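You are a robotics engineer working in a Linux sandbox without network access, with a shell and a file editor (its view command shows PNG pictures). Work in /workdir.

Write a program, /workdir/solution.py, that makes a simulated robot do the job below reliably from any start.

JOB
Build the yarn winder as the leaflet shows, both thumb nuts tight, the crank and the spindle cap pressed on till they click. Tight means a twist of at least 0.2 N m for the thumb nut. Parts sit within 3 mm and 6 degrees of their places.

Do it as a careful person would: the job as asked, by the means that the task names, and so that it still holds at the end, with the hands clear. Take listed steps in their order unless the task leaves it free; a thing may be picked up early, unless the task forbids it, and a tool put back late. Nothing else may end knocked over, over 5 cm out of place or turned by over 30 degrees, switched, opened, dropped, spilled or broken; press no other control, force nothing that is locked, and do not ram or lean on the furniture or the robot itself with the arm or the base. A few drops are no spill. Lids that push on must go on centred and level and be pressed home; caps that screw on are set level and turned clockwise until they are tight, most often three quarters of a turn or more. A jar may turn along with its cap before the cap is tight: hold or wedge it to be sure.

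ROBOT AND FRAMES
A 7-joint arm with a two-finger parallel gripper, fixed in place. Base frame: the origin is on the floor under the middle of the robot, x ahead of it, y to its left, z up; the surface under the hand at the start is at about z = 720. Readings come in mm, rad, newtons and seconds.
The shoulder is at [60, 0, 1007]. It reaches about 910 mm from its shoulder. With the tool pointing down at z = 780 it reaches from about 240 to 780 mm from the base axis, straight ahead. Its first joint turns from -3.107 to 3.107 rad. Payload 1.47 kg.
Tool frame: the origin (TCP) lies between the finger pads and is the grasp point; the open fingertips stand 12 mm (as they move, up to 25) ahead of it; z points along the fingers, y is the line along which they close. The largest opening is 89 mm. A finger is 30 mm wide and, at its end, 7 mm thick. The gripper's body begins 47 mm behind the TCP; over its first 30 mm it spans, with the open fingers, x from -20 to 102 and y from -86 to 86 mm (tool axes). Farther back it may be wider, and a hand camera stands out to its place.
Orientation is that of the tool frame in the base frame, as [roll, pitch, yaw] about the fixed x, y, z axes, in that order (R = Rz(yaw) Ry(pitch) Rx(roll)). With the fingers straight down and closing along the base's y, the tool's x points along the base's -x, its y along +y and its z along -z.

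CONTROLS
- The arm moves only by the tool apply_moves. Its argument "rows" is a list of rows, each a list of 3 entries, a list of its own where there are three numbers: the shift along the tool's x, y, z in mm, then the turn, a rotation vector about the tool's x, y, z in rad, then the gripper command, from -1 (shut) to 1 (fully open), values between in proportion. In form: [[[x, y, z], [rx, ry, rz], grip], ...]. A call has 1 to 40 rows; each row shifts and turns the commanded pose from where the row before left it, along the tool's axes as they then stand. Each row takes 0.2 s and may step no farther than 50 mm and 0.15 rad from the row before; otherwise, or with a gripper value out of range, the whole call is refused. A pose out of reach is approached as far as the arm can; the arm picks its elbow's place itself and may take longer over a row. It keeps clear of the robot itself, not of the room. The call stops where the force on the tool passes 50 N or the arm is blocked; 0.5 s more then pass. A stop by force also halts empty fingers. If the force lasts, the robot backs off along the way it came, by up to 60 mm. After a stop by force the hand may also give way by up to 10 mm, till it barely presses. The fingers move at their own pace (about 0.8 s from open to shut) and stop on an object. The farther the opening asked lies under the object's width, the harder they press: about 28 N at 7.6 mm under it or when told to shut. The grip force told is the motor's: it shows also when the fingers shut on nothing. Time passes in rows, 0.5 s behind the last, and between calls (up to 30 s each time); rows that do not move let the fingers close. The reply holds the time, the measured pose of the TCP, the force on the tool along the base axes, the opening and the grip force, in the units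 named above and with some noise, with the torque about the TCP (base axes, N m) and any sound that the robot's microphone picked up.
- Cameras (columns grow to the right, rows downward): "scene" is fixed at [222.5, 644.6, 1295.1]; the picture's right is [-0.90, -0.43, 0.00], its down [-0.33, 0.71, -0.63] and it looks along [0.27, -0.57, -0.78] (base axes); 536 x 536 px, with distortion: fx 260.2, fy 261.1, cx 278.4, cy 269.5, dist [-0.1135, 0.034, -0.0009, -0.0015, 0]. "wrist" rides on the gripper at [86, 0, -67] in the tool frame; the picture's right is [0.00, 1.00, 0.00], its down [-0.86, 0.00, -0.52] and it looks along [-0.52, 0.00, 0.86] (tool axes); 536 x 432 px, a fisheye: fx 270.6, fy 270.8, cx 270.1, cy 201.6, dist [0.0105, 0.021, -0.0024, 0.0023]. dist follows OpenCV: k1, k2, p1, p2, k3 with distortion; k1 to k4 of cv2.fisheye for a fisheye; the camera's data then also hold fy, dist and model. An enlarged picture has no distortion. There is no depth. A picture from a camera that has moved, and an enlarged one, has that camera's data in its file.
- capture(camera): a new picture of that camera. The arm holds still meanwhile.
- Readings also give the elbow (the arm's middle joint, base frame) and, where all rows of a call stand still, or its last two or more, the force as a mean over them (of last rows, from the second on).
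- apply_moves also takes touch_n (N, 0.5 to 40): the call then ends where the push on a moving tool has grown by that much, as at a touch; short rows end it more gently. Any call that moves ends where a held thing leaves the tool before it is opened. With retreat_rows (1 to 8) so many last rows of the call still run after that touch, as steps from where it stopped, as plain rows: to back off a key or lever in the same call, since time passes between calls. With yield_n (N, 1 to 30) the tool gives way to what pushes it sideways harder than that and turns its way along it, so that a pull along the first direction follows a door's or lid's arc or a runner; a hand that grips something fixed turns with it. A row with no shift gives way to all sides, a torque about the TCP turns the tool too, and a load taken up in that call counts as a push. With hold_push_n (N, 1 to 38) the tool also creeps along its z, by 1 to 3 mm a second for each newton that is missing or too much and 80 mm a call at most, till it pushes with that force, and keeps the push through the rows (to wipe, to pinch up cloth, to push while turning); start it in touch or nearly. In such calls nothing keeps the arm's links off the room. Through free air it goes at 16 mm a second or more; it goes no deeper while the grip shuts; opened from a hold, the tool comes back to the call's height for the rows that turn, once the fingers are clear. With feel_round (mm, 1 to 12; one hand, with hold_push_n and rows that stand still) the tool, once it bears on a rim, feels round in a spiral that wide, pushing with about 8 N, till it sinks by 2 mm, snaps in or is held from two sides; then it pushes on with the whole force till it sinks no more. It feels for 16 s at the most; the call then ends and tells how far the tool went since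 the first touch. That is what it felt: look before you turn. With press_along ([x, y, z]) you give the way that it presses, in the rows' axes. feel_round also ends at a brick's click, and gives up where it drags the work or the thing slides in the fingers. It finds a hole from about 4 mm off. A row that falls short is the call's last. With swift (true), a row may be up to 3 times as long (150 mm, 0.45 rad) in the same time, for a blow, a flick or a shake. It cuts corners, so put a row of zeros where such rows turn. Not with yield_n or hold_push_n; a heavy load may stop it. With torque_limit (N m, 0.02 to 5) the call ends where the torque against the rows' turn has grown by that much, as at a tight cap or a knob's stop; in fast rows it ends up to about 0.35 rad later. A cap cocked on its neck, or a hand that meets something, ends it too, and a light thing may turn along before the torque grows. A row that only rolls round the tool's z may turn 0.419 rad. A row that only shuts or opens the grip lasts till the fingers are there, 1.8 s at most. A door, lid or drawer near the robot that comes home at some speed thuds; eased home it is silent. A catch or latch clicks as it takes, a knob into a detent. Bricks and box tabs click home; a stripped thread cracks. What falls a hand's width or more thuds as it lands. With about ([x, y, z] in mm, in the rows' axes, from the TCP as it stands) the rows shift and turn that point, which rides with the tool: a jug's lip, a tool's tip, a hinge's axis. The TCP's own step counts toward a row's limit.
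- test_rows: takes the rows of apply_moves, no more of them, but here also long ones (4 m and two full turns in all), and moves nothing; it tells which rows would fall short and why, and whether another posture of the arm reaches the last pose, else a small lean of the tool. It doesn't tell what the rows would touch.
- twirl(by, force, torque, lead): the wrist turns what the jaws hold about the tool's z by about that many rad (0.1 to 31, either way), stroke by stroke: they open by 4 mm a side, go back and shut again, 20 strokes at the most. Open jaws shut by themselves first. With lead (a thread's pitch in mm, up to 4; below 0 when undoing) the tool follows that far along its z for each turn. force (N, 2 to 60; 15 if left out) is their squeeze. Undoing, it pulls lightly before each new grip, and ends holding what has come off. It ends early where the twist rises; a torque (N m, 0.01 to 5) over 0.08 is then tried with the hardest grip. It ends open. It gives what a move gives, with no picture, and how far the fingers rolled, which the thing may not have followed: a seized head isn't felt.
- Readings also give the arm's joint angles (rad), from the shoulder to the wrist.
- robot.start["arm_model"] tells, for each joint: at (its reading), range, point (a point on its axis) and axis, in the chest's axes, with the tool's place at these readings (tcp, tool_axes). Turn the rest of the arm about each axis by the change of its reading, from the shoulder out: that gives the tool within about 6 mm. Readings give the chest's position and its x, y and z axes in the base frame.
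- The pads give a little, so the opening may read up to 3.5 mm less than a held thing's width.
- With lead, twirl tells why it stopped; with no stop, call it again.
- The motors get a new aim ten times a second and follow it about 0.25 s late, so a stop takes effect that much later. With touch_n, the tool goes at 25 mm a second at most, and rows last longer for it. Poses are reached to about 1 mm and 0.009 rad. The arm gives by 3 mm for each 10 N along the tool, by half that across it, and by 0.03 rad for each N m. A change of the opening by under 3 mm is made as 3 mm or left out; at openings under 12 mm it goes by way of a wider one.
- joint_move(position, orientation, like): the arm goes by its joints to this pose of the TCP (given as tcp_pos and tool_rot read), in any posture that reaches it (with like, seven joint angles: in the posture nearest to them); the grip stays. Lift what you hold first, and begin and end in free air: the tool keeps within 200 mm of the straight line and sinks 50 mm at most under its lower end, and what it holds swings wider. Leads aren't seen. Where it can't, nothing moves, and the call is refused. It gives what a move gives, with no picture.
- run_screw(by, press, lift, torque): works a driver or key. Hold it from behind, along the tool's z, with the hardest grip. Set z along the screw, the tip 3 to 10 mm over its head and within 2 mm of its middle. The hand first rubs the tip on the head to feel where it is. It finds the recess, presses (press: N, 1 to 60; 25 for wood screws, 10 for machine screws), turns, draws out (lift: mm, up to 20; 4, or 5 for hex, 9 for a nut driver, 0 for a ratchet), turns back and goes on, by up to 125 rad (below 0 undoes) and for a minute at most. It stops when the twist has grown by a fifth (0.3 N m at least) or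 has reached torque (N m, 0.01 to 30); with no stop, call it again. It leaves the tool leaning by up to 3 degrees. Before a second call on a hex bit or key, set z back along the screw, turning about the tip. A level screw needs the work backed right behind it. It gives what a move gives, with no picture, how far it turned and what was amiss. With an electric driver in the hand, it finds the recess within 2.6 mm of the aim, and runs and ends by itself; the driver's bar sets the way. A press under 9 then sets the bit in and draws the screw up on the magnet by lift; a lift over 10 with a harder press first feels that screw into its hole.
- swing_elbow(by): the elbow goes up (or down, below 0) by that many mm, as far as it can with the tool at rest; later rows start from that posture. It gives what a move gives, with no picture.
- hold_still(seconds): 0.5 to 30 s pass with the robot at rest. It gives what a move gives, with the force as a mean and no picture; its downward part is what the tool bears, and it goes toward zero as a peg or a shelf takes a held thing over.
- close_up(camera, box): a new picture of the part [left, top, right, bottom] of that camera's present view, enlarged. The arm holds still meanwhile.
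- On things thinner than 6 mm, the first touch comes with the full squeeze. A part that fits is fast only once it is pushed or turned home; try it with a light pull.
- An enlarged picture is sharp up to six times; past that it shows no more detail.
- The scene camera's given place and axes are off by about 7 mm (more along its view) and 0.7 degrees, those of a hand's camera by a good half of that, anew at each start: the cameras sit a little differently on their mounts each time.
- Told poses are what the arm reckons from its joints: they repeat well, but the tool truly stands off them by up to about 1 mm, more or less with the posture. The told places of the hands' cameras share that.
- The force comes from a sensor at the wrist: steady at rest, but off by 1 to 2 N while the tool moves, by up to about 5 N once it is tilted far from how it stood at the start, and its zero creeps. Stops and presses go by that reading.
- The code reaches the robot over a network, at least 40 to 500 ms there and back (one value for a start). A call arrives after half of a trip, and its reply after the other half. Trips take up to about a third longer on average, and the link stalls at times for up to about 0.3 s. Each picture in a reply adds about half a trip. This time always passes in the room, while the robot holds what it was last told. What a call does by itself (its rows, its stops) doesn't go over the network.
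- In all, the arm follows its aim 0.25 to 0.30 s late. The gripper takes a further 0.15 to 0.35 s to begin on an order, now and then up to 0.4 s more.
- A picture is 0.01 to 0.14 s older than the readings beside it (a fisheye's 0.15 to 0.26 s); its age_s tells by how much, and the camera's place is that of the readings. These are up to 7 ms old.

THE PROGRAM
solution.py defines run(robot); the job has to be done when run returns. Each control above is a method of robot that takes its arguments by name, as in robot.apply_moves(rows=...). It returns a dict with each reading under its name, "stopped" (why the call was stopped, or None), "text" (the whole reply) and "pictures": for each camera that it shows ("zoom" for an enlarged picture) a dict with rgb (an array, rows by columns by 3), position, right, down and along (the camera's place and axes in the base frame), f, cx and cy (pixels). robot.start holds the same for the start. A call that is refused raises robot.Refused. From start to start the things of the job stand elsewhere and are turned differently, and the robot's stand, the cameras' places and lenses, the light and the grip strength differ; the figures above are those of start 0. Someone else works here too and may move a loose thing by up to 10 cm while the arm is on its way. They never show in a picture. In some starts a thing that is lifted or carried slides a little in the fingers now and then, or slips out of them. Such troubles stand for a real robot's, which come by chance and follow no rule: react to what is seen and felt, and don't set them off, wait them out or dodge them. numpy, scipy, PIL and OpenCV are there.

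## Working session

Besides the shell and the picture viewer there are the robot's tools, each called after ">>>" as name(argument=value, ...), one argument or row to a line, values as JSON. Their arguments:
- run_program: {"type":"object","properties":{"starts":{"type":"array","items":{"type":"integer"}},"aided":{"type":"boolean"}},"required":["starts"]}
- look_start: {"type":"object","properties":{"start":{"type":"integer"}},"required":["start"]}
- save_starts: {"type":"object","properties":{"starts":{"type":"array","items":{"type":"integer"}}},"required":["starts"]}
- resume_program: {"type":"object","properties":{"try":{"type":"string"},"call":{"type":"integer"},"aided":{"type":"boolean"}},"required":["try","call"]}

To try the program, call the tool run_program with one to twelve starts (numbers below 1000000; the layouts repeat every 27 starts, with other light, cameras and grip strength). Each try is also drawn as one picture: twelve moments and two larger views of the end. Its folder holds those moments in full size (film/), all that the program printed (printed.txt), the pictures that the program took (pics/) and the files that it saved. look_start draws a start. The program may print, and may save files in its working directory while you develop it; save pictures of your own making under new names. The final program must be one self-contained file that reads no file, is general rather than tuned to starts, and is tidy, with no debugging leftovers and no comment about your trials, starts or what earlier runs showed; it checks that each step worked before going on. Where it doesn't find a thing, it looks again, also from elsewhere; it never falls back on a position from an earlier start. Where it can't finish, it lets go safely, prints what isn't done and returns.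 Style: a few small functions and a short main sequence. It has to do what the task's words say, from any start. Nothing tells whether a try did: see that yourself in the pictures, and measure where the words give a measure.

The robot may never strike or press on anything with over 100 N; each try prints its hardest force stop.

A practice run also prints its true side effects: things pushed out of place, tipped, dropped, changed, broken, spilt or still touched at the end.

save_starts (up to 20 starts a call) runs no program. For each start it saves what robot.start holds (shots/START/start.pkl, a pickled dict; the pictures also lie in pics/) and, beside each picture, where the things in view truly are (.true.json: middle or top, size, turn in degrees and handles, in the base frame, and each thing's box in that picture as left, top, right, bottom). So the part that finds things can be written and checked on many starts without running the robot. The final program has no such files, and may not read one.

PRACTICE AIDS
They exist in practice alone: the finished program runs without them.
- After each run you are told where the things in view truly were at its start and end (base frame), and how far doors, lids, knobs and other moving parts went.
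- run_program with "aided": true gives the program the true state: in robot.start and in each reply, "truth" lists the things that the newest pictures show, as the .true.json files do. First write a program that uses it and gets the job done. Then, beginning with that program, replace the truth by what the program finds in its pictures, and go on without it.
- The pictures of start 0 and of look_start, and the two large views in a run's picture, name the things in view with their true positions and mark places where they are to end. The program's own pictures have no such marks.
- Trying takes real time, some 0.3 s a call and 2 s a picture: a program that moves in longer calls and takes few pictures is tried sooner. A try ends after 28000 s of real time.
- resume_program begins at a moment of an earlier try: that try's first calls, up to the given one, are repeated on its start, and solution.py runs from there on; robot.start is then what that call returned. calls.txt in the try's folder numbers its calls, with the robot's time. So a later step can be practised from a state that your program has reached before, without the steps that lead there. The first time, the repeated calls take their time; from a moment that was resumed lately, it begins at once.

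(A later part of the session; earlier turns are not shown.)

```bash
cd /workdir && ls && cat build.sh && wc -l src/*.py && cat src/i_job.py
```

```text
__pycache__
brief.py
build.sh
dev.py
fitlib.py
lg.sh
lib0.py
lib1.py
mont.py
pics
runs
shots
show.sh
solution.py
src
start0
tmp
z_dev.py
#!/bin/bash
# build.sh [final | 'python line for the dev hooks']
cd /workdir
if [ "$1" = final ]; then cat src/[a-y]_*.py > solution.py; else cat src/[a-y]_*.py z_dev.py | sed "s|^#DROPLINE|$1|" > solution.py; fi
python3 -m py_compile solution.py && python3 -m pyflakes solution.py 2>/dev/null; wc -l solution.py
  231 src/a_geom.py
   94 src/b_parts.py
  165 src/c_vision.py
  122 src/d_search.py
  177 src/e_arm.py
  148 src/f_room.py
  108 src/g_plan.py
  408 src/h_bench.py
  450 src/i_job.py
 1903 total


# ---------------------------------------------------------------- handling parts

# Offsets (x + iy) at which a part is tried on its seat.
SPOTS = np.r_[0, 0, 0.9 * np.exp(60j * DEG * np.array([0, 3, 1, 4, 2, 5])), 1.7 * np.exp(150j * DEG * np.arange(12))]


def seats(room, part):
    """The poses in which the part may go home; a gear's teeth have to meet its neighbour's gaps.

    A guide that has fallen over may first be stood in its hole in any turn.
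    """
    seat = room.base @ part.seat
    mate = {BLUE: RED, SPINDLE: BLUE}.get(part)
    if mate:
        mate_turn = yaw(inv(room.base) @ room.things[mate][1])
        seat = seat @ turn(z=np.pi + (np.pi - mate_turn * mate.turns) / part.turns)
    poses = [(0, seat @ turn(z=2 * np.pi * k / part.turns)) for k in range(part.turns)]
    if part in GUIDES and room.things[part][1][2, 2] < 0.9:
        poses += [(5, seat @ way) for way in turned(UPRIGHT, 24)]
    return poses


def spare_places(room, part, attitude):
    """Poses on free stretches of the table, well within reach, as (cost, pose)."""
    taken = ~room.top | (np.maximum(room.relief(room.others(part)), room.clutter) > 1)
    free, reach = distance_to(taken, room.grid.cell), norm(room.grid.places - SHOULDER[:2], axis=2)
    merit = np.minimum(free, 80) - abs(reach - 500) / 8 - norm(room.grid.places - room.base[:2, 3], axis=2) / 20
    merit[free < 45] -= 100
    places, best = [], merit.max()
    for _ in range(5):
        cell = np.unravel_index(merit.argmax(), merit.shape)
        spot = room.grid.places[cell]
        ways = [shift(*spot - middle(part, way)[:2], TABLE) @ way for way in turned(attitude, 24)]
        places += [((best - merit[cell]) / 20, way) for way in ways
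                   if extent(part)[1] < 100 or free[room.grid.cells(carry(way, skin(part.shape, 4)))].min() > 6]
        merit[norm(room.grid.places - spot, axis=2) < 60] = -np.inf
    return places


def attitudes(part):
    """The ways in which the part can be set down, the most upright first."""
    tipping = [resting(part, turn(y=tilt * DEG)) for tilt in part.tipping]
    return sorted(fallen(part) + tipping, key=lambda way: -way[2, 2])


def fit_for_next(room, part, places):
    """Those places from which the hand can take the part on: to its seat, or at least nearer to upright."""
    space, there = Space(room, room.others(part)), places[0][1]
    if there[2, 2] > 0.99 or part in GUIDES:
        options = [(cost + easiest(seats(room, part), grasp, width, space)[0], width, grasp)
                   for cost, width, grasp in grasps(room, part, part.grips, (there, room.base @ part.seat))]
    else:
        spot = shift(*there[:2, 3], TABLE + 12 * (part in SQUAT))
        better = [spot @ way for way in attitudes(part) if way[2, 2] > there[2, 2] + 0.3]
        options = next(filter(None, (list(grasps(room, part, part.grips + part.spare_grips, (there, goal)))
                                     for goal in better)), [])
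    options = sorted(options, key=lambda option: option[0])[:12]
    rated = [(cost + min([more + easiest([(0, pose)], grasp, width, space)[0] for more, width, grasp in options],
                         default=np.inf), pose) for cost, pose in places]
    return [place for place in rated if place[0] < np.inf]


def choose(arm, room, part, grips, goals, skew=0.0):
    """The best plan that the arm can follow, or None."""
    for plan in plans(room, part, grips, goals, skew) if goals else ():
        over = [shift(z=60) @ plan.pick, plan.pick, shift(z=80) @ plan.pick,
                shift(z=part.entry + 30) @ plan.place, plan.place]
        if arm.can_follow([pose for a, b in zip([arm.aim, *over], over) for pose in between(a, b, 4)]):
            return plan
    return None


def hover(arm, room, pose):
    """Takes the tool straight over the pose."""
    approach(arm, room, pose)
    arm.line(frame((*pose[:2, 3], arm.aim[2, 3]), pose[:3, :3]))


def reach_down(arm, room, pose):
    hover(arm, room, pose)
    if not arm.line(pose, 1 / 9, touch_n=6) and arm.pose[2, 3] > pose[2, 3] + 2:
        room.bumps.append(pose)
        raise Trouble("the hand met something")


def still_there(arm, room, part, pose, within):
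    again, support = fit_part([close_look(arm, part, pose)], room, part, pose, 3)
    if support < 0.25 or norm(middle(part, again) - middle(part, pose)) > within:
        raise Trouble("it has moved")
    return again


def take(arm, room, part, plan):
    """Grasps the part, looking at it again on the way down and before closing."""
    planned = room.things[part][1]
    arm.set_fingers(plan.opening)
    approach(arm, room, plan.pick @ shift(z=-75))
    pose = still_there(arm, room, part, planned, 5)
    reach_down(arm, room, pose @ inv(planned) @ plan.pick)
    pose = still_there(arm, room, part, pose, 2)
    room.handled.add(part)
    arm.set_fingers(0)
    if not max(plan.width - 5, plan.width / 2) < arm.width < plan.width + 3:
        arm.set_fingers(plan.opening)
        raise Trouble("the grasp missed")
    del room.things[part]
    room.origins[part] = pose
    room.fast.discard(part)
    held = inv(arm.pose) @ plan.swing @ pose
    arm.part, arm.part_width, arm.clicked = part, arm.width, False
    arm.held = shift(y=(inv(plan.pick) @ plan.swing @ planned)[1, 3] - held[1, 3]) @ held


def measure_held(arm, room):
    """Fits the part as it sits between the pads, where it may have slid down or swung.

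    Its size in the picture says little about its distance, so a shift along the ray is fitted but not kept.
    """
    part, pads, down = arm.part, shift(z=15), unit(-arm.pose[2, :3] * (1, 0, 1))
    view = close_look(arm, part, shift(z=-4) @ arm.pose @ arm.held, 38)
    ray = unit(middle(part, arm.pose @ arm.held) - view.pose[:3, 3])

    def fit(held, search):
        moved = lambda x: shift(*x[:3] @ [down, Y, np.cross(Y, down)]) @ pads @ turn(*x[3:6]) @ inv(pads) @ held
        sigma = [2, 0.3, 0.5, 0.004, 0.03, 0.003 if part.round else 0.01, 1.5]
        poses = lambda x, view: (shift(*x[6] * ray) @ arm.pose @ moved(x), view.pose)
        x, support = fit_edges([view], part.shape, poses, sigma, search, room.others())
        return moved(x), support

    fits = [(*fit(shift(*slide * down) @ arm.held, 4), slide) for slide in (0, 4, 8, 12)]
    held, support = fit(max(fits, key=lambda entry: entry[1] - entry[2] / 200)[0], 3)
    if support > 0.3:
        arm.held = held


def sighted(arm, room, part, seat):
    """The seat as the camera sees it from here, by the thing that takes the part."""
    host = {CRANK: RED, PLATTER: SPINDLE, CONE: SPINDLE, CAP: SPINDLE}.get(part, "base")
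    shape, pose = room.things[host]
    if host != "base":
        pose = frame((room.base @ host.seat)[:3, 3], turn(z=yaw(pose))[:3, :3])
    view = arm.look(carry(seat, (0, 0, part.entry if part is not BRIDGE else 0)), 130)
    others = [*room.others(host), (part.shape, arm.pose @ arm.held)]
    x, support = fit_edges([view], shape, lambda x, view: (shift(*x) @ pose, view.pose), [0.7, 0.7, 0.3], 0, others)
    return shift(*x[:2]) @ seat if support > 0.3 else seat


def let_go(arm, room):
    part, arm.part = arm.part, None
    room.things[part] = part.shape, arm.pose @ arm.held
    arm.set_fingers(arm.width + 15)
    approach(arm, room, arm.aim)


def gap_over(arm, seat):
    return (arm.pose @ arm.held)[2, 3] - seat[2, 3]


def lower(arm, seat, force):
    """Lowers the held part till it bears, at most a little past its seat; it creeps at first."""
    way = gap_over(arm, seat) + 3
    depths = np.r_[np.arange(1, min(way, 7)), np.arange(7, way, 2.5), way]
    arm.follow([shift(z=-depth) @ arm.aim for depth in depths], touch_n=force)


def set_down(arm, room, place):
    part = arm.part
    approach(arm, room, place @ inv(arm.held))
    measure_held(arm, room)
    hover(arm, room, place @ inv(arm.held))
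    lower(arm, place, 4)
    let_go(arm, room)
    room.things[part] = part.shape, place
    if part in SQUAT:
        room.dropped.add(part)


def slides(room, part):
    """Level shifts that take the part into the open without sweeping over other things, as (cost, shift)."""
    points = carry(room.things[part][1], skin(part.shape, 4))
    heights = np.maximum(room.relief(room.others(part)), room.clutter) + 1000 * ~room.top
    room_round, found = distance_to(heights > 1, room.grid.cell), []
    for angle, length in product(range(0, 360, 15), (25, 40, 60, 85, 120)):
        way = carry(turn(z=angle * DEG), length * X)
        track = np.vstack([points + way * share for share in spread(4, length, 4) / length])
        blocked = np.mean(heights[room.grid.cells(track)] > track[:, 2] - TABLE + 2) * length
        far = norm((points.mean(0) + way - SHOULDER)[:2])
        cramped = np.maximum(40 - room_round[room.grid.cells(points + way)], 0)
        found.append((30 * blocked + cramped.max() / 8 + cramped.mean() / 2 + max(far - 640, 0) / 8 + length / 50, way))
    return sorted(found, key=lambda entry: entry[0])[:24]


def slide_plan(room, part):
    """Where the shut fingers may bear on the part's top, and where they then take it."""
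    points = carry(room.things[part][1], skin(part.shape, 2))
    top = points[points[:, 2] > points[:, 2].max() - 1.5]
    top, space, best = np.r_[top[:, :2].mean(0), top[:, 2].max()], Space(room, room.others(part)), (45, None, None)
    starts = [tool(top, bearing(top) + swing * DEG, lean * DEG) @ shift(13 * np.sign(lean), 0, -fingertip(0))
              for swing, lean in product(range(-150, 151, 15), (0, -15, 15, 30, 45))]
    for (cost, way), start in product(slides(room, part), sorted(starts, key=awkwardness)):
        cost += awkwardness(start)
        if cost < best[0]:
            cost += max(space.risk(limb_at(shift(*way * share) @ start, 0, 0)) for share in spread(0, 1, 0.2))
            best = min(best, (cost, start, shift(*way) @ start), key=lambda entry: entry[0])
    return best[1:]


def slide_out(arm, room, part):
    """Slides a part that can't be grasped where it lies, with the shut fingers pressing lightly on it."""
    start, end = slide_plan(room, part)
    if start is None:
        raise Trouble("there is no way to grasp it")
    arm.set_fingers(0)
    reach_down(arm, room, shift(z=8) @ start)
    arm.line(shift(z=-6) @ start, 1 / 16, touch_n=2)
    arm.push(4, between(arm.aim, end @ inv(start) @ arm.aim, 1 / 20))
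    room.things[part] = part.shape, end @ inv(start) @ room.things[part][1]
    room.handled.add(part)
    room.dropped.add(part)
    approach(arm, room, arm.aim)


def move_aside(arm, room, part):
    """Sets the part down in a free place: upright, or else as near to upright as can be.

    A squat part that is turned over may be let go a little over the table, as the fingers jut out under it.
    """
    here = room.things[part][1]
    for attitude in attitudes(part):
        places = spare_places(room, part, attitude)
        if places and (attitude[2, 2] < 0.1 or part.turns == 1):
            places = fit_for_next(room, part, places)
        lifts = (0, 4, 8, 12, 16) if part in SQUAT and attitude[2, 2] > here[2, 2] + 0.3 else (0,)
        skews = (0, 25, -25, 45, -45) if part in RODS and max(attitude[2, 2], here[2, 2]) < 0.3 else (0,)
        for lift, skew in product(lifts, skews):
            goals = [(cost, shift(z=lift) @ pose) for cost, pose in places]
            if plan := choose(arm, room, part, part.grips + part.spare_grips, goals, skew * DEG):
                take(arm, room, part, plan)
                return set_down(arm, room, plan.result(here))
    return slide_out(arm, room, part)


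def rock(arm, seat, angle):
    """Turns the held gear to and fro under a light push, so that its teeth find the gaps."""
    angles = np.r_[np.linspace(0, angle, 6), np.linspace(angle, -angle, 12)]
    arm.push(3, [seat @ turn(z=swing) @ inv(seat) @ arm.aim for swing in angles])


def slide_on(arm, room, seat):
    """Takes the held part down to its seat, or a nut to the start of its thread.

    Where it stands up on something, it is lifted a little and tried at spots round about.
    """
    part, level, lowest, tries = arm.part, arm.part.entry, arm.part.entry, 0
    enough = 7.5 if part in NUTS else 4 if part in (CRANK, CAP) else 2
    while tries < len(SPOTS):
        arm.settle(shift(SPOTS[tries].real, SPOTS[tries].imag, level + 3) @ seat @ inv(arm.held))
        lower(arm, seat, 7)
        if gap_over(arm, seat) > enough:
            if part in (BLUE, SPINDLE) and 5 < gap_over(arm, seat) < 12:
                rock(arm, seat, np.pi / part.turns)
            elif tries % 7 == 2:
                arm.push(10, feel_round=3)
            elif tries % 7 == 1:
                measure_held(arm, room)
        tries += 1
        if norm((inv(seat) @ arm.pose @ arm.held)[:2, 3]) < 6:
            if gap_over(arm, seat) < enough:
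                return
            level, tries = gap_over(arm, seat), 1 if gap_over(arm, seat) < lowest - 3 else tries
            lowest = min(lowest, level)
    raise Trouble("it does not go on")


def put_on(arm, room, part, plan):
    seat = plan.result(room.things[part][1])
    take(arm, room, part, plan)
    approach(arm, room, shift(z=part.entry + 12) @ seat @ inv(arm.held))
    measure_held(arm, room)
    reach_down(arm, room, shift(z=part.entry + 12) @ seat @ inv(arm.held))
    seat = sighted(arm, room, part, seat)
    slide_on(arm, room, seat)
    if part in (CRANK, CAP) and not arm.clicked:
        arm.push(19)
    if part in (CRANK, CAP) and arm.clicked:
        room.fast.add(part)
    height = max(gap_over(arm, seat), 0) if part in NUTS else 0
    let_go(arm, room)
    room.things[part] = part.shape, shift(z=height) @ seat


# ---------------------------------------------------------------- fastening

def nut_grasp(seat, heading, lean):
    """The fingers round a nut, with their lowest corners 4 mm over the bridge."""
    return tool(carry(seat, (0, 0, 10)), heading, lean) @ shift(z=6 - 16 * np.tan(abs(lean)) - fingertip(26))


def nut_stroke(room, part, seat):
    """A long clockwise sweep of the hand round the nut that meets nothing, as poses."""
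    space, sweeps = Space(room, room.others(part, BRIDGE)), []
    for lean in (0, -10, 10, -15, 15):
        poses = [nut_grasp(seat, bearing(seat[:3, 3]) + swing, lean * DEG) for swing in np.arange(2.8, -2.8, -0.1)]
        risks = [space.risk(limb_at(pose, 36, 26)) if awkwardness(pose) < np.inf else np.inf for pose in poses]
        for first, count in product(range(len(poses)), range(6, 25)):
            if first + count <= len(poses):
                cost = 40 / count + max(risks[first:first + count]) + abs(lean) / 10 + abs(first + count / 2 - 28) / 100
                sweeps.append((cost, poses[first:first + count]))
    cost, sweep = min(sweeps, key=lambda entry: entry[0])
    if cost == np.inf:
        raise Trouble("there is no room to turn it")
    return sweep


def wind_back(arm, sweep):
    """Opens the fingers round the nut, goes back to the start of the sweep and shuts them.

    Gives the twist that the wrist read while they were open.
    """
    nearest = np.argmin([abs(wrap(heading_of(pose) - heading_of(arm.aim))) for pose in sweep])
    arm.set_fingers(36)
    arm.aim_here()
    arm.follow(sweep[nearest::-1])
    zero = arm.reply["wrist_torque"][2]
    arm.set_fingers(0)
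    if not 22 < arm.width < 29:
        raise Trouble("it is not on its post")
    return zero


def peak_twist(arm, sweep):
    """Turns the nut in small steps till it takes 0.3 N m; gives the highest twist read."""
    zero, peak = wind_back(arm, sweep), 0.0
    for count, pose in enumerate(pose for a, b in zip(sweep, sweep[1:9]) for pose in between(a, b, 0.4)):
        arm.follow([pose])
        peak = max(peak, arm.reply["wrist_torque"][2] - zero)
        if peak >= 0.3 or count > 8 and peak < 0.08:
            break
    return peak


def screw_down(arm, room, part):
    """Spins the nut down in long strokes and, once it resists, tightens it against the wrist's reading."""
    seat = frame((*room.things[part][1][:2, 3], TABLE + part.seat[2, 3]))
    sweep = nut_stroke(room, part, seat)
    sinking, peaks = [shift(z=-0.8 * k / len(sweep)) @ pose for k, pose in enumerate(sweep)], [0.0]
    arm.set_fingers(36)
    reach_down(arm, room, sweep[len(sweep) // 2])
    for _ in range(1000 // len(sweep)):
        if peaks[-1] < 0.18:
            wind_back(arm, sweep)
            if arm.follow(sinking, torque_limit=0.17):
                continue
        peaks.append(peak_twist(arm, sweep))
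        if max(peaks) > 0.28 or sum(peak > 0.225 for peak in peaks) > 2:
            arm.set_fingers(36)
            room.things[part] = part.shape, seat
            return room.fast.add(part)
    raise Trouble("it does not come tight")


def press_home(arm, room, part):
    """Presses on the part's top with the shut fingers till it clicks."""
    top = carry(room.things[part][1], (0, 0, 14 if part is CRANK else 18))
    arm.set_fingers(0)
    pose = tool(top + (fingertip(0) + 5) * Z, yaw(room.base) + np.pi / 2)
    reach_down(arm, room, pose)
    arm.line(shift(z=-12) @ pose, 1 / 16, touch_n=4)
    for force in (20, 28, 36):
        if not arm.clicked:
            arm.push(force)
    if not arm.clicked:
        raise Trouble("it does not click")
    room.fast.add(part)


# ---------------------------------------------------------------- the job

def height_on_seat(room, part):
    """How far the part stands over its seat, if it is in line with it and rightly turned."""
    miss = inv(room.base @ part.seat) @ room.things[part][1]
    askew = abs(wrap(yaw(miss), 2 * np.pi / part.turns)) if part.turns < 3 else 0
    return miss[2, 3] if norm(miss[:2, 3]) < 2.7 and miss[2, 2] > 0.99 and askew < 5 * DEG else np.inf


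def make_safe(arm, room):
    """Puts down whatever the hand holds, and lifts the hand clear."""
    part = arm.part
    try:
        arm.check_hold()
        if part:
            attitude = resting(part, frame(axes=(arm.pose @ arm.held)[:3, :3]))
            places = spare_places(room, part, shift(z=4) @ attitude)
            pose = easiest(places, inv(arm.held), round(arm.part_width), Space(room, room.others()))[1]
            set_down(arm, room, shift(z=-4) @ (places[0][1] if pose is None else pose @ arm.held))
    except Slipped:
        arm.part = None
        room.things[part] = part.shape, shift(*(arm.pose @ arm.held)[:2, 3], TABLE)
        room.dropped.add(part)
    arm.set_fingers(max(arm.opening, arm.width + 8))
    approach(arm, room, shift(z=30) @ arm.aim)


def fit_on(arm, room, part):
    """Looks where the part is and takes it a stage on, till it is seen to be home and is fast.

    Gives the troubles that it met.
    """
    troubles = []
    for _ in range(20):
        try:
            locate(arm, room, part)
            height = height_on_seat(room, part)
            if part in NUTS and height < 8.5 and not (part in room.fast and height < 3):
                screw_down(arm, room, part)
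            elif part in (CRANK, CAP) and height < 6 and part not in room.fast:
                press_home(arm, room, part)
            elif -6 < height < 3:
                return troubles
            elif plan := choose(arm, room, part, part.grips, seats(room, part)):
                put_on(arm, room, part, plan)
            else:
                move_aside(arm, room, part)
        except (Trouble, arm.robot.Refused) as trouble:
            print(f"{part.name}: {trouble}")
            troubles.append(str(trouble))
            make_safe(arm, room)
            if troubles.count(str(trouble)) > 3:
                break
    raise Trouble(f"the {part.name} could not be fitted")


def run(robot):
    arm, room, left = Arm(robot), None, list(STEPS)
    try:
        room = survey(arm)
        while left:
            troubles, done = fit_on(arm, room, left[0]), STEPS[:STEPS.index(left.pop(0))]
            if troubles:
                left += [part for part in EXPOSED if part in done and part not in left]
    except (Trouble, robot.Refused) as trouble:
        print(f"Stopped: {trouble}. Not done: {', '.join(part.name for part in left)}.")
    with suppress(robot.Refused):
        if room:
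            make_safe(arm, room)
            approach(arm, room, shift(z=80) @ arm.aim)
    if not left:
        print("The yarn winder is built.")
```

```bash
cd /workdir && cat src/f_room.py src/h_bench.py
```

```text
# ---------------------------------------------------------------- the room

def grown(image, mm, cell):
    size = 2 * int(round(mm / cell)) + 1
    return cv2.dilate(image, cv2.getStructuringElement(cv2.MORPH_ELLIPSE, (size, size)))


def distance_to(mask, cell):
    return cell * cv2.distanceTransform((~mask).astype(np.uint8), cv2.DIST_L2, 5)


def blobs(mask, least):
    """The connected parts of a mask that have at least so many cells."""
    _, labels, stats, _ = cv2.connectedComponentsWithStats(mask.astype(np.uint8))
    return mask & (stats[labels, cv2.CC_STAT_AREA] >= least)


class Room:
    """The table's walls, the known things on it, and a height for whatever else stands there."""

    def __init__(self, base):
        self.base, self.grid = base, Grid(base[:3, 3], 500)
        self.things = {"base": (BASE, base)}
        self.handled, self.dropped, self.fast = set(), set(), set()
        self.bumps, self.vacant = [], []    # poses at which the hand met something; places searched in vain
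        self.origins = {}                   # the pose from which each part was last taken
        self.walls, self.top, self.hidden, self.bulky, self.clutter = [], None, None, None, None

    def measure(self, scan):
        like, seen = scan.per_view("table", 0)
        green = cv2.morphologyEx(((like * seen).max(0) > 0.6).astype(np.uint8), cv2.MORPH_OPEN, np.ones((4, 4)))
        green = blobs(green > 0, 3000)
        hull = cv2.convexHull(np.argwhere(green)[:, ::-1].astype(np.int32))
        self.top = cv2.fillConvexPoly(np.zeros(green.shape, np.uint8), hull, 1) > 0
        self.hidden = ~green & (distance_to(~self.top, self.grid.cell) > 16)
        thick = distance_to(distance_to(~self.hidden, self.grid.cell) > 65, self.grid.cell) < 95
        self.bulky = self.hidden & thick
        corners = self.grid.places[tuple(cv2.approxPolyDP(hull, 2.5, True)[:, 0, ::-1].T)]
        self.walls = []
        for a, b in zip(corners, np.roll(corners, 1, 0)):
            inward = unit(np.array([a[1] - b[1], b[0] - a[0], 0]))
            inward *= np.sign(inward[:2] @ (self.base[:2, 3] - a))
            if norm(b - a) > 220 and inward[:2] @ (SHOULDER[:2] - a) > 100:
                self.walls.append((inward, inward[:2] @ a - 5))

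    def relief(self, things):
        heights = np.zeros(self.grid.places.shape[:2], np.float32)
        for shape, pose in things:
            points = carry(pose, skin(shape, 1.5))
            np.maximum.at(heights, self.grid.cells(points), points[:, 2] - TABLE)
        return heights

    def note(self, part, pose):
        """Notes where a part is; one that sits in its holder tells the holder's place too."""
        self.things[part], level = (part.shape, pose), pose[2, 2] > 0.99
        if self.clutter is not None:
            self.clutter[(distance_to(self.relief([(part.shape, pose)]) > 0, self.grid.cell) < 12) & ~self.bulky] = 0
        if part is BRIDGE and level and abs(pose[2, 3] - TABLE - 10) < 1:
            self.things["rest"] = BRIDGE_REST, shift(z=-10) @ pose
        if part in GUIDES and level and abs(pose[2, 3] - TABLE - 8) < 1 and not self.covers(pose):
            ways = [pose @ turn(z=angle) @ inv(GUIDE_SOCKETS[part]) for angle in (0, np.pi)]
            last = self.things.get("block", (None, ways[0]))[1]
            self.things["block"] = GUIDE_BLOCK, max(ways, key=lambda way: way[:3, 0] @ last[:3, 0])

    def covers(self, pose):
        """Whether the pose is over the base."""
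        return bool(BASE[0].holds((inv(self.base) @ pose)[:3, 3] * (1, 1, 0) + Z))

    def others(self, *left_out):
        return [thing for key, thing in self.things.items() if key not in left_out]

    def size_up_clutter(self, views):
        """Small unknown things count as 45 mm high; big ones rise toward the back, like the leaflet."""
        unexplained = Scan(views, self.grid, self.others()).per_view("table", 0)[1].max(0) > 0.9
        known = distance_to(self.relief(self.others()) > 1, self.grid.cell)
        unknown = self.hidden & (known > 3) & (self.bulky | blobs(self.hidden & unexplained & (known > 8), 25))
        self.clutter, behind = 45 * unknown.astype(np.float32), unknown & self.bulky
        for depth in range(0, 96, 4):
            behind = behind & np.roll(unknown, np.rint(self.base[:2, 1] * depth / self.grid.cell).astype(int), (0, 1))
            self.clutter = np.maximum(self.clutter, behind * np.float32(2.8 * (depth + 4)))


def with_arm(pose, body):
    return np.vstack([carry(pose, body), forearm_at(pose)])


class Space:
    """Tells how near points come to the walls and to the given things."""

    def __init__(self, room, things, clutter=True):
        self.grid, self.walls, self.bumps = room.grid, room.walls, room.bumps
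        heights = np.maximum(room.relief(things), room.clutter * clutter)
        self.maps = {mm: TABLE + grown(heights, mm, self.grid.cell) for mm in (2, 6, 12, 22)}

    def depth(self, points, margin):
        """How far the points lie under the things' tops, with the things widened by the margin."""
        return (self.maps[margin][self.grid.cells(points)] - points[:, 2]).max()

    def wall_gap(self, points):
        return min([(points @ inward).min() - offset for inward, offset in self.walls], default=np.inf)

    def risk(self, points):
        gap = self.wall_gap(points)
        for margin, risk in ((12, 0), (6, 1), (2, 4)):
            if gap > margin + 2 and self.depth(points, margin) < -0.9:
                return risk
        return np.inf

    def bumps_near(self, pose):
        return sum(norm((bump - pose)[:2, 3]) < 25 and norm((bump - pose)[:3, :3]) < 0.5 for bump in self.bumps)

    def freed(self, pose, body):
        """The pose drawn in from the walls and from the arm's limit, and raised clear of all things."""
        start = pose
        for _ in range(3):
            inward = unit((SHOULDER - pose[:3, 3]) * (1, 1, 0))
            pose = shift(*inward * 1.15 * max(stretch(pose) - 641, 0)) @ pose
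            for inward, offset in self.walls:
                pose = shift(*inward * max(20 + offset - (with_arm(pose, body) @ inward).min(), 0)) @ pose
            pose = shift(z=max(self.depth(with_arm(pose, body), 22) + 20, start[2, 3] - pose[2, 3])) @ pose
        return pose

    def route(self, start, goal, body):
        """Poses that carry the body from over start to over goal, rising once and sinking once."""
        bend = min(wrist_bend(start), wrist_bend(goal), 0.6) - 0.03
        poses = [self.freed(eased(pose, bend), body) for pose in (start, *between(start, goal))]
        needed = np.array([pose[2, 3] for pose in poses])
        needed[1:-1] = np.max([needed[:-2], needed[1:-1], needed[2:]], 0)
        heights = np.minimum(np.maximum.accumulate(needed), np.maximum.accumulate(needed[::-1])[::-1])
        return [shift(z=height - pose[2, 3]) @ pose for pose, height in zip(poses, heights)]


@lru_cache(maxsize=None)
def hand_points(opening, width):
    """The hand's surface at this opening, with the fingers as long as they get in closing to width."""
    return skin(hand_shape(opening, max(fingertip(opening), fingertip(width))), 5)


def hand_at(pose, opening, width):
    """These points at a pose; those far from the fingertips are set lower, as they are less well known."""
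    points = hand_points(opening, width)
    return carry(pose, points) + np.outer(0.05 * np.minimum(points[:, 2] - 10, 0), Z)


def limb_at(pose, opening, width):
    return np.vstack([hand_at(pose, opening, width), forearm_at(pose)])


# ---------------------------------------------------------------- finding things

UPRIGHT = np.eye(4)
CRANK_LYING = [shift(z=12) @ turn(x=4.2 * DEG) @ turn(y=side * 92 * DEG) for side in (-1, 1)]
GUIDE_STAND = (*GUIDE_BLOCK, *[Rod([(24, 8), (56, 8)], colour, x) for colour, x in (("purple", 30), ("orange", -30))])


def resting(part, rotation):
    """The part turned so, with its lowest point at zero."""
    return shift(z=-carry(rotation, skin(part.shape, 2))[:, 2].min()) @ rotation


def laid_out(part):
    """The attitudes in which the part may be laid out."""
    if part is CRANK:
        return [*CRANK_LYING, UPRIGHT]
    return [shift(z=10)] if part is BRIDGE else [shift(z=8)] if part in GUIDES else [UPRIGHT]


def fallen(part):
    """The attitudes in which it may come to rest after a fall, the most upright first."""
    if part is CRANK:
        return [UPRIGHT, *CRANK_LYING]
    return [UPRIGHT] * (part not in GUIDES) + [resting(part, turn(y=tilt * DEG)) for tilt in part.tilts]


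def all_turns(part, attitudes):
    """These attitudes, in all the turns about the vertical that differ in their colours."""
    count = 72 if part is BRIDGE else 36 if part is CRANK else 24
    return [way for attitude in attitudes
            for way in turned(attitude, count if part.turns == 1 or abs(attitude[2, 2]) < 0.99 else 1)]


def calibrate(arm, views, base, searches):
    """Fits the base's pose and the wrist camera's mount together; gives the pose and the fit's support."""
    for search in searches:
        base = shift(z=TABLE - base[2, 3]) @ base
        x, support = fit_edges(views, BASE, lambda x, view: (base @ nudge(x), view.told @ arm.mount @ nudge(x[6:])),
                               [8, 8, 0.4, 0, 0, 0.05, 4, 4, 6, 0.01, 0.01, 0.01], search)
        base, arm.mount = base @ nudge(x), arm.mount @ nudge(x[6:])
    return base, support


def table_bearing(robot):
    """The way from the shoulder to the middle of the table within reach."""
    scan = Scan([View(robot.start["pictures"][camera]) for camera in ("scene", "wrist")], Grid(SHOULDER, 700, 10))
    green = (scan.slice("table", 0) > 0.6) & (norm(scan.grid.places - SHOULDER[:2], axis=2) < 700)
    if green.sum() < 200:
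        raise Trouble("the table is not in sight")
    return bearing(np.median(scan.grid.places[green], 0))


def find_base(arm):
    ahead = table_bearing(arm.robot)
    for swing in (0, -20, 20):
        way = ahead + swing * DEG
        view = arm.viewpoint((*SHOULDER[:2] + 520 * np.array([np.cos(way), np.sin(way)]), TABLE), 480, way, 28 * DEG)
        if swing == 0:
            spot = view[:3, 3] - 80 * np.array([np.cos(way), np.sin(way), 0])
            arm.line(frame(spot, (turn(z=way - bearing(arm.pose[:3, 3])) @ arm.pose)[:3, :3]))
            arm.take_posture(tool(spot, way))
        arm.line(view)
        wide = arm.look()
        for score, guess in islice(Scan([wide], Grid(view[:3, 3], 450, 4)).best(BASE, turned(UPRIGHT, 60)), 1):
            if score > 0.62:
                return fit_pose([wide], BASE, guess, [8, 8, 6, 0, 0, 0.06], 14)[0]
    raise Trouble("the base is not in sight")


def overview(arm, base, enlarged=True):
    """Wide views of the table and enlarged ones of the base, from three sides and high above all things."""
    wide, near = [], []
    for x, y, distance, swing, lean in ((-20, -60, 430, 0, 28), (-90, -20, 410, 90, 18), (130, -40, 410, -90, 18)):
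        target = carry(base, (x, y, 0))
        arm.line(arm.viewpoint(target, distance, bearing(target) + swing * DEG, lean * DEG))
        wide.append(arm.look())
        near += [arm.look(carry(base, (22, 0, 22)), 370)] if enlarged else []
    return wide, near


def likeliest(room, scan, shape, ways, left_out=(), prior=1.0):
    """Yields (score, pose) for free places of the table where the shape seems to be."""
    free = room.top & ~room.bulky & (grown(room.relief(room.others(*left_out)), 6, room.grid.cell) < 1)
    far = norm(scan.grid.places - room.base[:2, 3], axis=2)
    return scan.best(shape, ways, free[room.grid.cells(scan.grid.places)] * prior * np.clip(1.6 - far / 500, 0, 1))


def take_stock(room, views):
    """Finds the loose parts, the most distinct first, and then what else stands about."""
    scan = Scan(views, room.grid)
    room.measure(scan)
    for _, pose in islice(likeliest(room, scan, GUIDE_STAND, turned(UPRIGHT, 60)), 1):
        room.note(GUIDES[0], pose @ GUIDE_SOCKETS[GUIDES[0]])
        room.note(GUIDES[1], pose @ GUIDE_SOCKETS[GUIDES[1]])
    for part in (RED, BLUE, PLATTER, CONE, BRIDGE, CRANK, *NUTS, SPINDLE, CAP):
        for _, pose in islice(likeliest(room, scan, part.shape, all_turns(part, laid_out(part))), 1):
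            room.note(part, pose)
    room.size_up_clutter(views)


def survey(arm):
    base = find_base(arm)
    wide, near = overview(arm, base)
    base, support = calibrate(arm, near, base, (14, 14, 8, 3))
    if support < 0.45:
        raise Trouble("the base does not look as it should")
    for view in wide:
        view.pose = view.told @ arm.mount
    room = Room(base)
    take_stock(room, wide)
    for x, swing in ((-40, 140), (90, 60), (-30, -50), (80, -140)):
        target = carry(base, (x, 0, 22))
        if approach(arm, room, arm.viewpoint(target, 240, bearing(target) - swing * DEG, 0)):
            near.append(arm.look(target, 240))
    room.base = calibrate(arm, near, base, (3, 0))[0]
    room.things["base"] = BASE, room.base
    return room


def body(arm):
    """Points of the hand, and of the part that it holds, in the tool's frame."""
    points = hand_points(int(max(arm.width, arm.opening)), 20)
    return np.vstack([points, carry(arm.held, skin(arm.part.shape, 4))]) if arm.part else points


def approach(arm, room, goal):
    """Travels over all things to the nearest free pose above the goal."""
    route = Space(room, room.others()).route(arm.aim, goal, body(arm))
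    lifted = shift(z=route[0][2, 3] - arm.aim[2, 3]) @ arm.aim
    if lifted[2, 3] > arm.aim[2, 3] + 1:
        arm.line(lifted)
    arrived = arm.follow([pose for a, b in zip([arm.aim, *route], route) for pose in between(a, b, 1.05)])
    arm.raise_elbow()
    return arrived


def untangle(arm, room):
    """Brings the arm back to its usual posture, high over the base."""
    approach(arm, room, shift(z=60) @ arm.aim)
    arm.line(shift(z=max(TABLE + 380 - arm.aim[2, 3], 0)) @ arm.aim)
    way = bearing(room.base[:3, 3])
    arm.take_posture(tool((*SHOULDER[:2] + 400 * np.array([np.cos(way), np.sin(way)]), TABLE + 380), way))


def inspect(arm, room, target, unlike=()):
    """Takes the camera to where it looks down on the target, from another side than the given views."""
    if arm.tangled():
        untangle(arm, room)
    space, best = Space(room, room.others()), (np.inf, None)
    for swing, lean in product(range(-90, 91, 30), (0, 14, 28, 40)):
        wish = arm.viewpoint(target, 270, bearing(target) + swing * DEG, lean * DEG)
        pose = space.freed(wish, body(arm))
        cost = (norm(pose[:3, 3] - wish[:3, 3]) + abs(lean - 20) + 15 * abs(twist(pose) - twist(arm.aim))
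                + abs(swing) / 6 + 400 * max(0.35 - wrist_bend(pose), 0)
                + sum(max(170 - norm((pose @ arm.camera - view.pose)[:3, 3]), 0) for view in unlike))
        best = min(best, (cost, pose), key=lambda entry: entry[0])
    approach(arm, room, best[1])


@lru_cache(maxsize=None)
def extent(part):
    points = skin(part.shape, 4)
    return (points.min(0) + points.max(0)) / 2, norm(np.ptp(points, axis=0))


def middle(part, pose):
    return carry(pose, extent(part)[0])


def about(part, pose, step):
    """The pose shifted, and turned about the part's middle, along the base frame's axes."""
    centre = middle(part, pose)
    return shift(*centre) @ nudge(step) @ shift(*-centre) @ pose


def overlap(part, pose, things):
    """The share of the part's surface, away from its bore, that would lie deep within the things."""
    points = skin(part.shape, 3)
    points = carry(pose, points[np.hypot(points[:, 0], points[:, 1]) > 5.5])
    return np.any([piece.holds(carry(inv(place), points), 1.5) for shape, place in things for piece in shape], 0).mean()


def in_colour(view, part, pose, things):
    """The share of the part's coloured face that the view shows, past the things, in its colour."""
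    shown, eye = [], view.pose[:3, 3]
    for piece in [piece for piece in part.shape if piece.colour]:
        points = carry(pose, skin((piece,), max(2.5, extent(part)[1] / 25)))
        points = points[in_sight(points, eye, [(part.shape, pose)])]
        if len(points):
            pixels = view.project(points)
            like = sample(likeness(view, piece.colour), pixels[None])[0]
            shown += list(like * view.shows(pixels) * in_sight(points, eye, [*view.cover, *things]))
    return np.mean(shown) if shown else 0.0


def credit(views, part, pose, things, support):
    """The fit's support, cut down if most of the part would be hidden or if it would lie within a thing.

    Two views also have to show its colour, and its outline all round.
    """
    seen, whole = (sum(len(outline(view, part.shape, pose, view.pose, cover)[0]) for view in views)
                   for cover in (things, ()))
    shares = [seen / (0.45 * whole + 1)]
    if part in SQUAT:
        shares.append(1.2 - 15 * overlap(part, pose, things))
    if len(views) > 1:
        colour = np.sqrt(np.prod([in_colour(view, part, pose, things) + 0.02 for view in views]))
        all_round = np.mean([least_support(view, part.shape, pose, things) for view in views])
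        support, shares = (support + all_round) / 2, shares + [colour / 0.16, all_round / 0.42]
    return support * np.prod(np.clip(shares, 0.3, 1))


def fit_part(views, room, part, guess, search, sink=0.1, tilt=0.0):
    """Fits a resting part, which may lie higher or lower by about sink and lean by about tilt."""
    spin, others = 0 if part.round and abs(guess[2, 2]) > 0.99 else 0.1, room.others(part)
    x, support = fit_edges(views, part.shape, lambda x, view: (about(part, guess, x), view.pose),
                           [5, 5, sink, tilt, tilt, spin], search, others)
    pose = about(part, guess, x)
    return pose, credit(views, part, pose, others, support)


def best_fit(views, room, part, guesses, search, **freedom):
    best = max((fit_part(views, room, part, guess, search, **freedom) for guess in guesses), key=lambda fit: fit[1])
    return max(best, fit_part(views, room, part, best[0], search, **freedom), key=lambda fit: fit[1])


def level_or_askew(views, room, part, guesses, search, sinks, tilt):
    """Fits the part as resting level, unless a tilted pose explains the views clearly better."""
    level = best_fit(views, room, part, guesses, search, sink=sinks[0])
    askew = best_fit(views, room, part, [level[0]] if level[1] > 0.5 else guesses, search, sink=sinks[1], tilt=tilt)
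    return askew if askew[1] > level[1] + 0.08 else level


def close_look(arm, part, pose, margin=30):
    return arm.look(middle(part, pose), 0.85 * extent(part)[1] + margin)


def spins(part, pose):
    """The turns that a part's colours leave open."""
    if part is CRANK:
        return [about(part, pose, (0, 0, 0, 0, 0, angle * DEG)) for angle in (0, -4, 4)]
    count, period = (1, 0) if part.round else (2, 2) if part is BRIDGE else (3, 2 / part.turns)
    count *= 2 if part in GUIDES else 1
    return [pose @ turn(z=np.pi * period * k / count) for k in range(count)]


def as_left(arm, room, part):
    """The part's pose, if it is where the hand left it; on the base it is looked at from two sides."""
    last = room.things[part][1]
    views = [close_look(arm, part, last)]
    if room.covers(last):
        inspect(arm, room, middle(part, last), views)
        views.append(close_look(arm, part, last))
    pose, support = level_or_askew(views, room, part, spins(part, last), 3, [3 * room.covers(last)] * 2, 0.05)
    return pose if support > 0.37 else None


def surroundings(arm, place, radius, masked=()):
    """A wide view's scan round a place, and weights that favour the cells near it."""
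    scan = Scan([arm.look()], Grid(place, radius + 130), masked)
    far = norm(scan.grid.places - place[:2], axis=2)
    return scan, np.clip(1 - far / 600, 0, 1) * (far < radius)


def as_laid_out(arm, room, part):
    """The pose of an untouched part, at or near the place where it was last seen."""
    scan, prior = surroundings(arm, room.things[part][1][:3, 3], 150)
    holder = "rest" if part is BRIDGE else "block" if part in GUIDES else None
    ways = all_turns(part, laid_out(part))
    for _, guess in islice(likeliest(room, scan, part.shape, ways, (part, holder), prior), 2):
        pose, support = best_fit([close_look(arm, part, guess)], room, part, spins(part, guess), 7)
        if support > 0.35:
            return pose
    return None


def perches(room, scan, part, attitudes, prior):
    """Poses in which the part may lie in these attitudes, on the table or on the work, the likeliest first."""
    cells, relief, found = room.grid.cells(scan.grid.places), room.relief(room.others(part, "rest")), []
    possible = room.top & (room.clutter < (1 if part in room.handled else 46))
    nearby = grown(relief, 12, room.grid.cell)
    for level in (0, 12, 22, 35, 46):
        spots = (possible & (relief < level + 3) & (nearby > level - 3))[cells] * prior
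        if spots.sum() > 10:
            found += islice(scan.best(part.shape, [shift(z=level) @ way for way in attitudes], spots), 3)
    return [pose for _, pose in sorted(found, key=lambda entry: -entry[0])]


def variants(part, pose):
    """Other attitudes at the same place, which a fit from this pose would miss."""
    if part.round:
        ways = [way for tilt, count in ((0, 1), (30, 6), (60, 8), (90, 10), (120, 8), (150, 6), (180, 1))
                for way in turned(turn(y=tilt * DEG), count)]
        return [shift(*middle(part, pose) - middle(part, way)) @ way for way in ways]
    leaning = [about(part, pose, (0, 0, 3, *angle * way[:3, 0])) for angle in (0.2, 0.5) for way in turned(UPRIGHT, 6)]
    return spins(part, pose) + leaning + [pose @ shift(z=10) @ turn(x=np.pi)] * (part in (RED, BLUE))


def explain(views, room, part, guess):
    """Tries all the ways in which the part may lie near the guess; gives the best pose and its support."""
    centre, guesses = middle(part, guess), [guess]
    scan = Scan(views, Grid(centre, 200))
    prior = norm(scan.grid.places - centre[:2], axis=2) < 30 + extent(part)[1] / 2
    for attitude in fallen(part) + laid_out(part)[:part is BRIDGE or part in GUIDES]:
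        ways = all_turns(part, [attitude])
        for sector in np.array_split(ways, min(4, len(ways))):
            guesses += perches(room, scan, part, list(sector), prior)[:1]
    best = level_or_askew(views, room, part, [spun for way in guesses for spun in spins(part, way)], 10, (0.1, 8), 0.25)
    for _ in range(3):
        if best[1] < 0.02 or best[1] > 0.62 and part is not CAP:
            break
        again = best_fit(views, room, part, variants(part, best[0]), 8, sink=8, tilt=0.25)
        if again[1] < 1.06 * best[1]:
            break
        best = again
    return best


def identify(arm, room, part, guess):
    """Looks at a place from two sides to tell whether, and how, the part lies there.

    If it seems to lie off the middle of the views, it is looked at anew.
    """
    for _ in range(2):
        views, centre = [], middle(part, guess)
        for _ in range(2):
            inspect(arm, room, centre, views)
            views.append(close_look(arm, part, guess, 80))
        guess, support = explain(views, room, part, guess)
        if not 0.08 < support < 0.62 or norm(middle(part, guess) - centre) < 25:
            break
    return guess, support


def open_wide(arm, room):
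    """Lifts the empty hand to where it has room, and opens it so that the fingers hide little."""
    arm.line(Space(room, room.others()).freed(arm.aim, hand_points(int(OPEN), 20)))
    arm.set_fingers(OPEN)


def best_identified(arm, room, part, guesses, least, count):
    """Identifies so many of the guesses' places in turn, till the part is beyond doubt."""
    tried = [pose[:2, 3] for nut, (_, pose) in room.things.items() if {nut, part} == {*NUTS}]
    fresh = (guess for guess in guesses if all(norm(middle(part, guess)[:2] - place) > 20 for place in tried))
    best = None, least
    for guess in islice(fresh, count):
        pose, support = identify(arm, room, part, guess)
        tried.append(middle(part, guess)[:2])
        if support < 0.08:
            room.vacant.append(tried[-1])
        best = max(best, (pose, support), key=lambda fit: fit[1])
        if support > 0.5:
            break
    return best[0]


def distractions(room, part):
    """The things to mask in a search: all but the low ones on which a fallen part may lie."""
    return [(RINGS, room.base), *room.others(part, "base", "rest", RED, BLUE, BRIDGE)]


def sockets(room, part):
    """The poses into which a part may have fallen straight: its seat, and the one that it was taken from."""
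    return [room.base @ part.seat, room.origins.get(part, room.base @ part.seat)]


def as_fallen(arm, room, part):
    """The part's pose, however it lies near the place where it left the hand."""
    open_wide(arm, room)
    last = room.things[part][1][:3, 3]
    scan, prior = surroundings(arm, last, 180, distractions(room, part))
    under = [pose for pose in sockets(room, part) if norm(last[:2] - pose[:2, 3]) < 12]
    guesses = perches(room, scan, part, all_turns(part, fallen(part) + laid_out(part)), prior)
    return best_identified(arm, room, part, under + guesses, 0.5, 2)


def anywhere(arm, room, part):
    """Searches the whole table for a part that has fallen or was not seen."""
    last = room.things.pop(part, (None, room.base))[1]
    last = last if part in room.handled else room.base
    untangle(arm, room)
    arm.set_fingers(OPEN)
    scan = Scan(overview(arm, room.base, False)[0], Grid(room.base[:3, 3], 480, 3), distractions(room, part))
    prior = np.clip(1 - norm(scan.grid.places - last[:2, 3], axis=2) / 1200, 0, 1)
    for place in room.vacant:
        prior[norm(scan.grid.places - place, axis=2) < 20] = 0
    guesses = perches(room, scan, part, all_turns(part, fallen(part) + laid_out(part)), prior)
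    return best_identified(arm, room, part, [*guesses[:2], *sockets(room, part), *guesses[2:]], 0.36, 7)


def locate(arm, room, part):
    """Looks for the part where it is expected, and then farther afield."""
    searches = [anywhere]
    if part in room.things:
        inspect(arm, room, middle(part, room.things[part][1]))
        if part in room.dropped:
            searches = [as_fallen, anywhere]
        else:
            searches = [as_left, as_fallen, anywhere] if part in room.handled else [as_laid_out, anywhere]
    for search in searches:
        pose = search(arm, room, part)
        if pose is not None:
            room.dropped.discard(part)
            room.vacant.clear()
            return room.note(part, pose)
    raise Trouble("it is nowhere to be seen")
```

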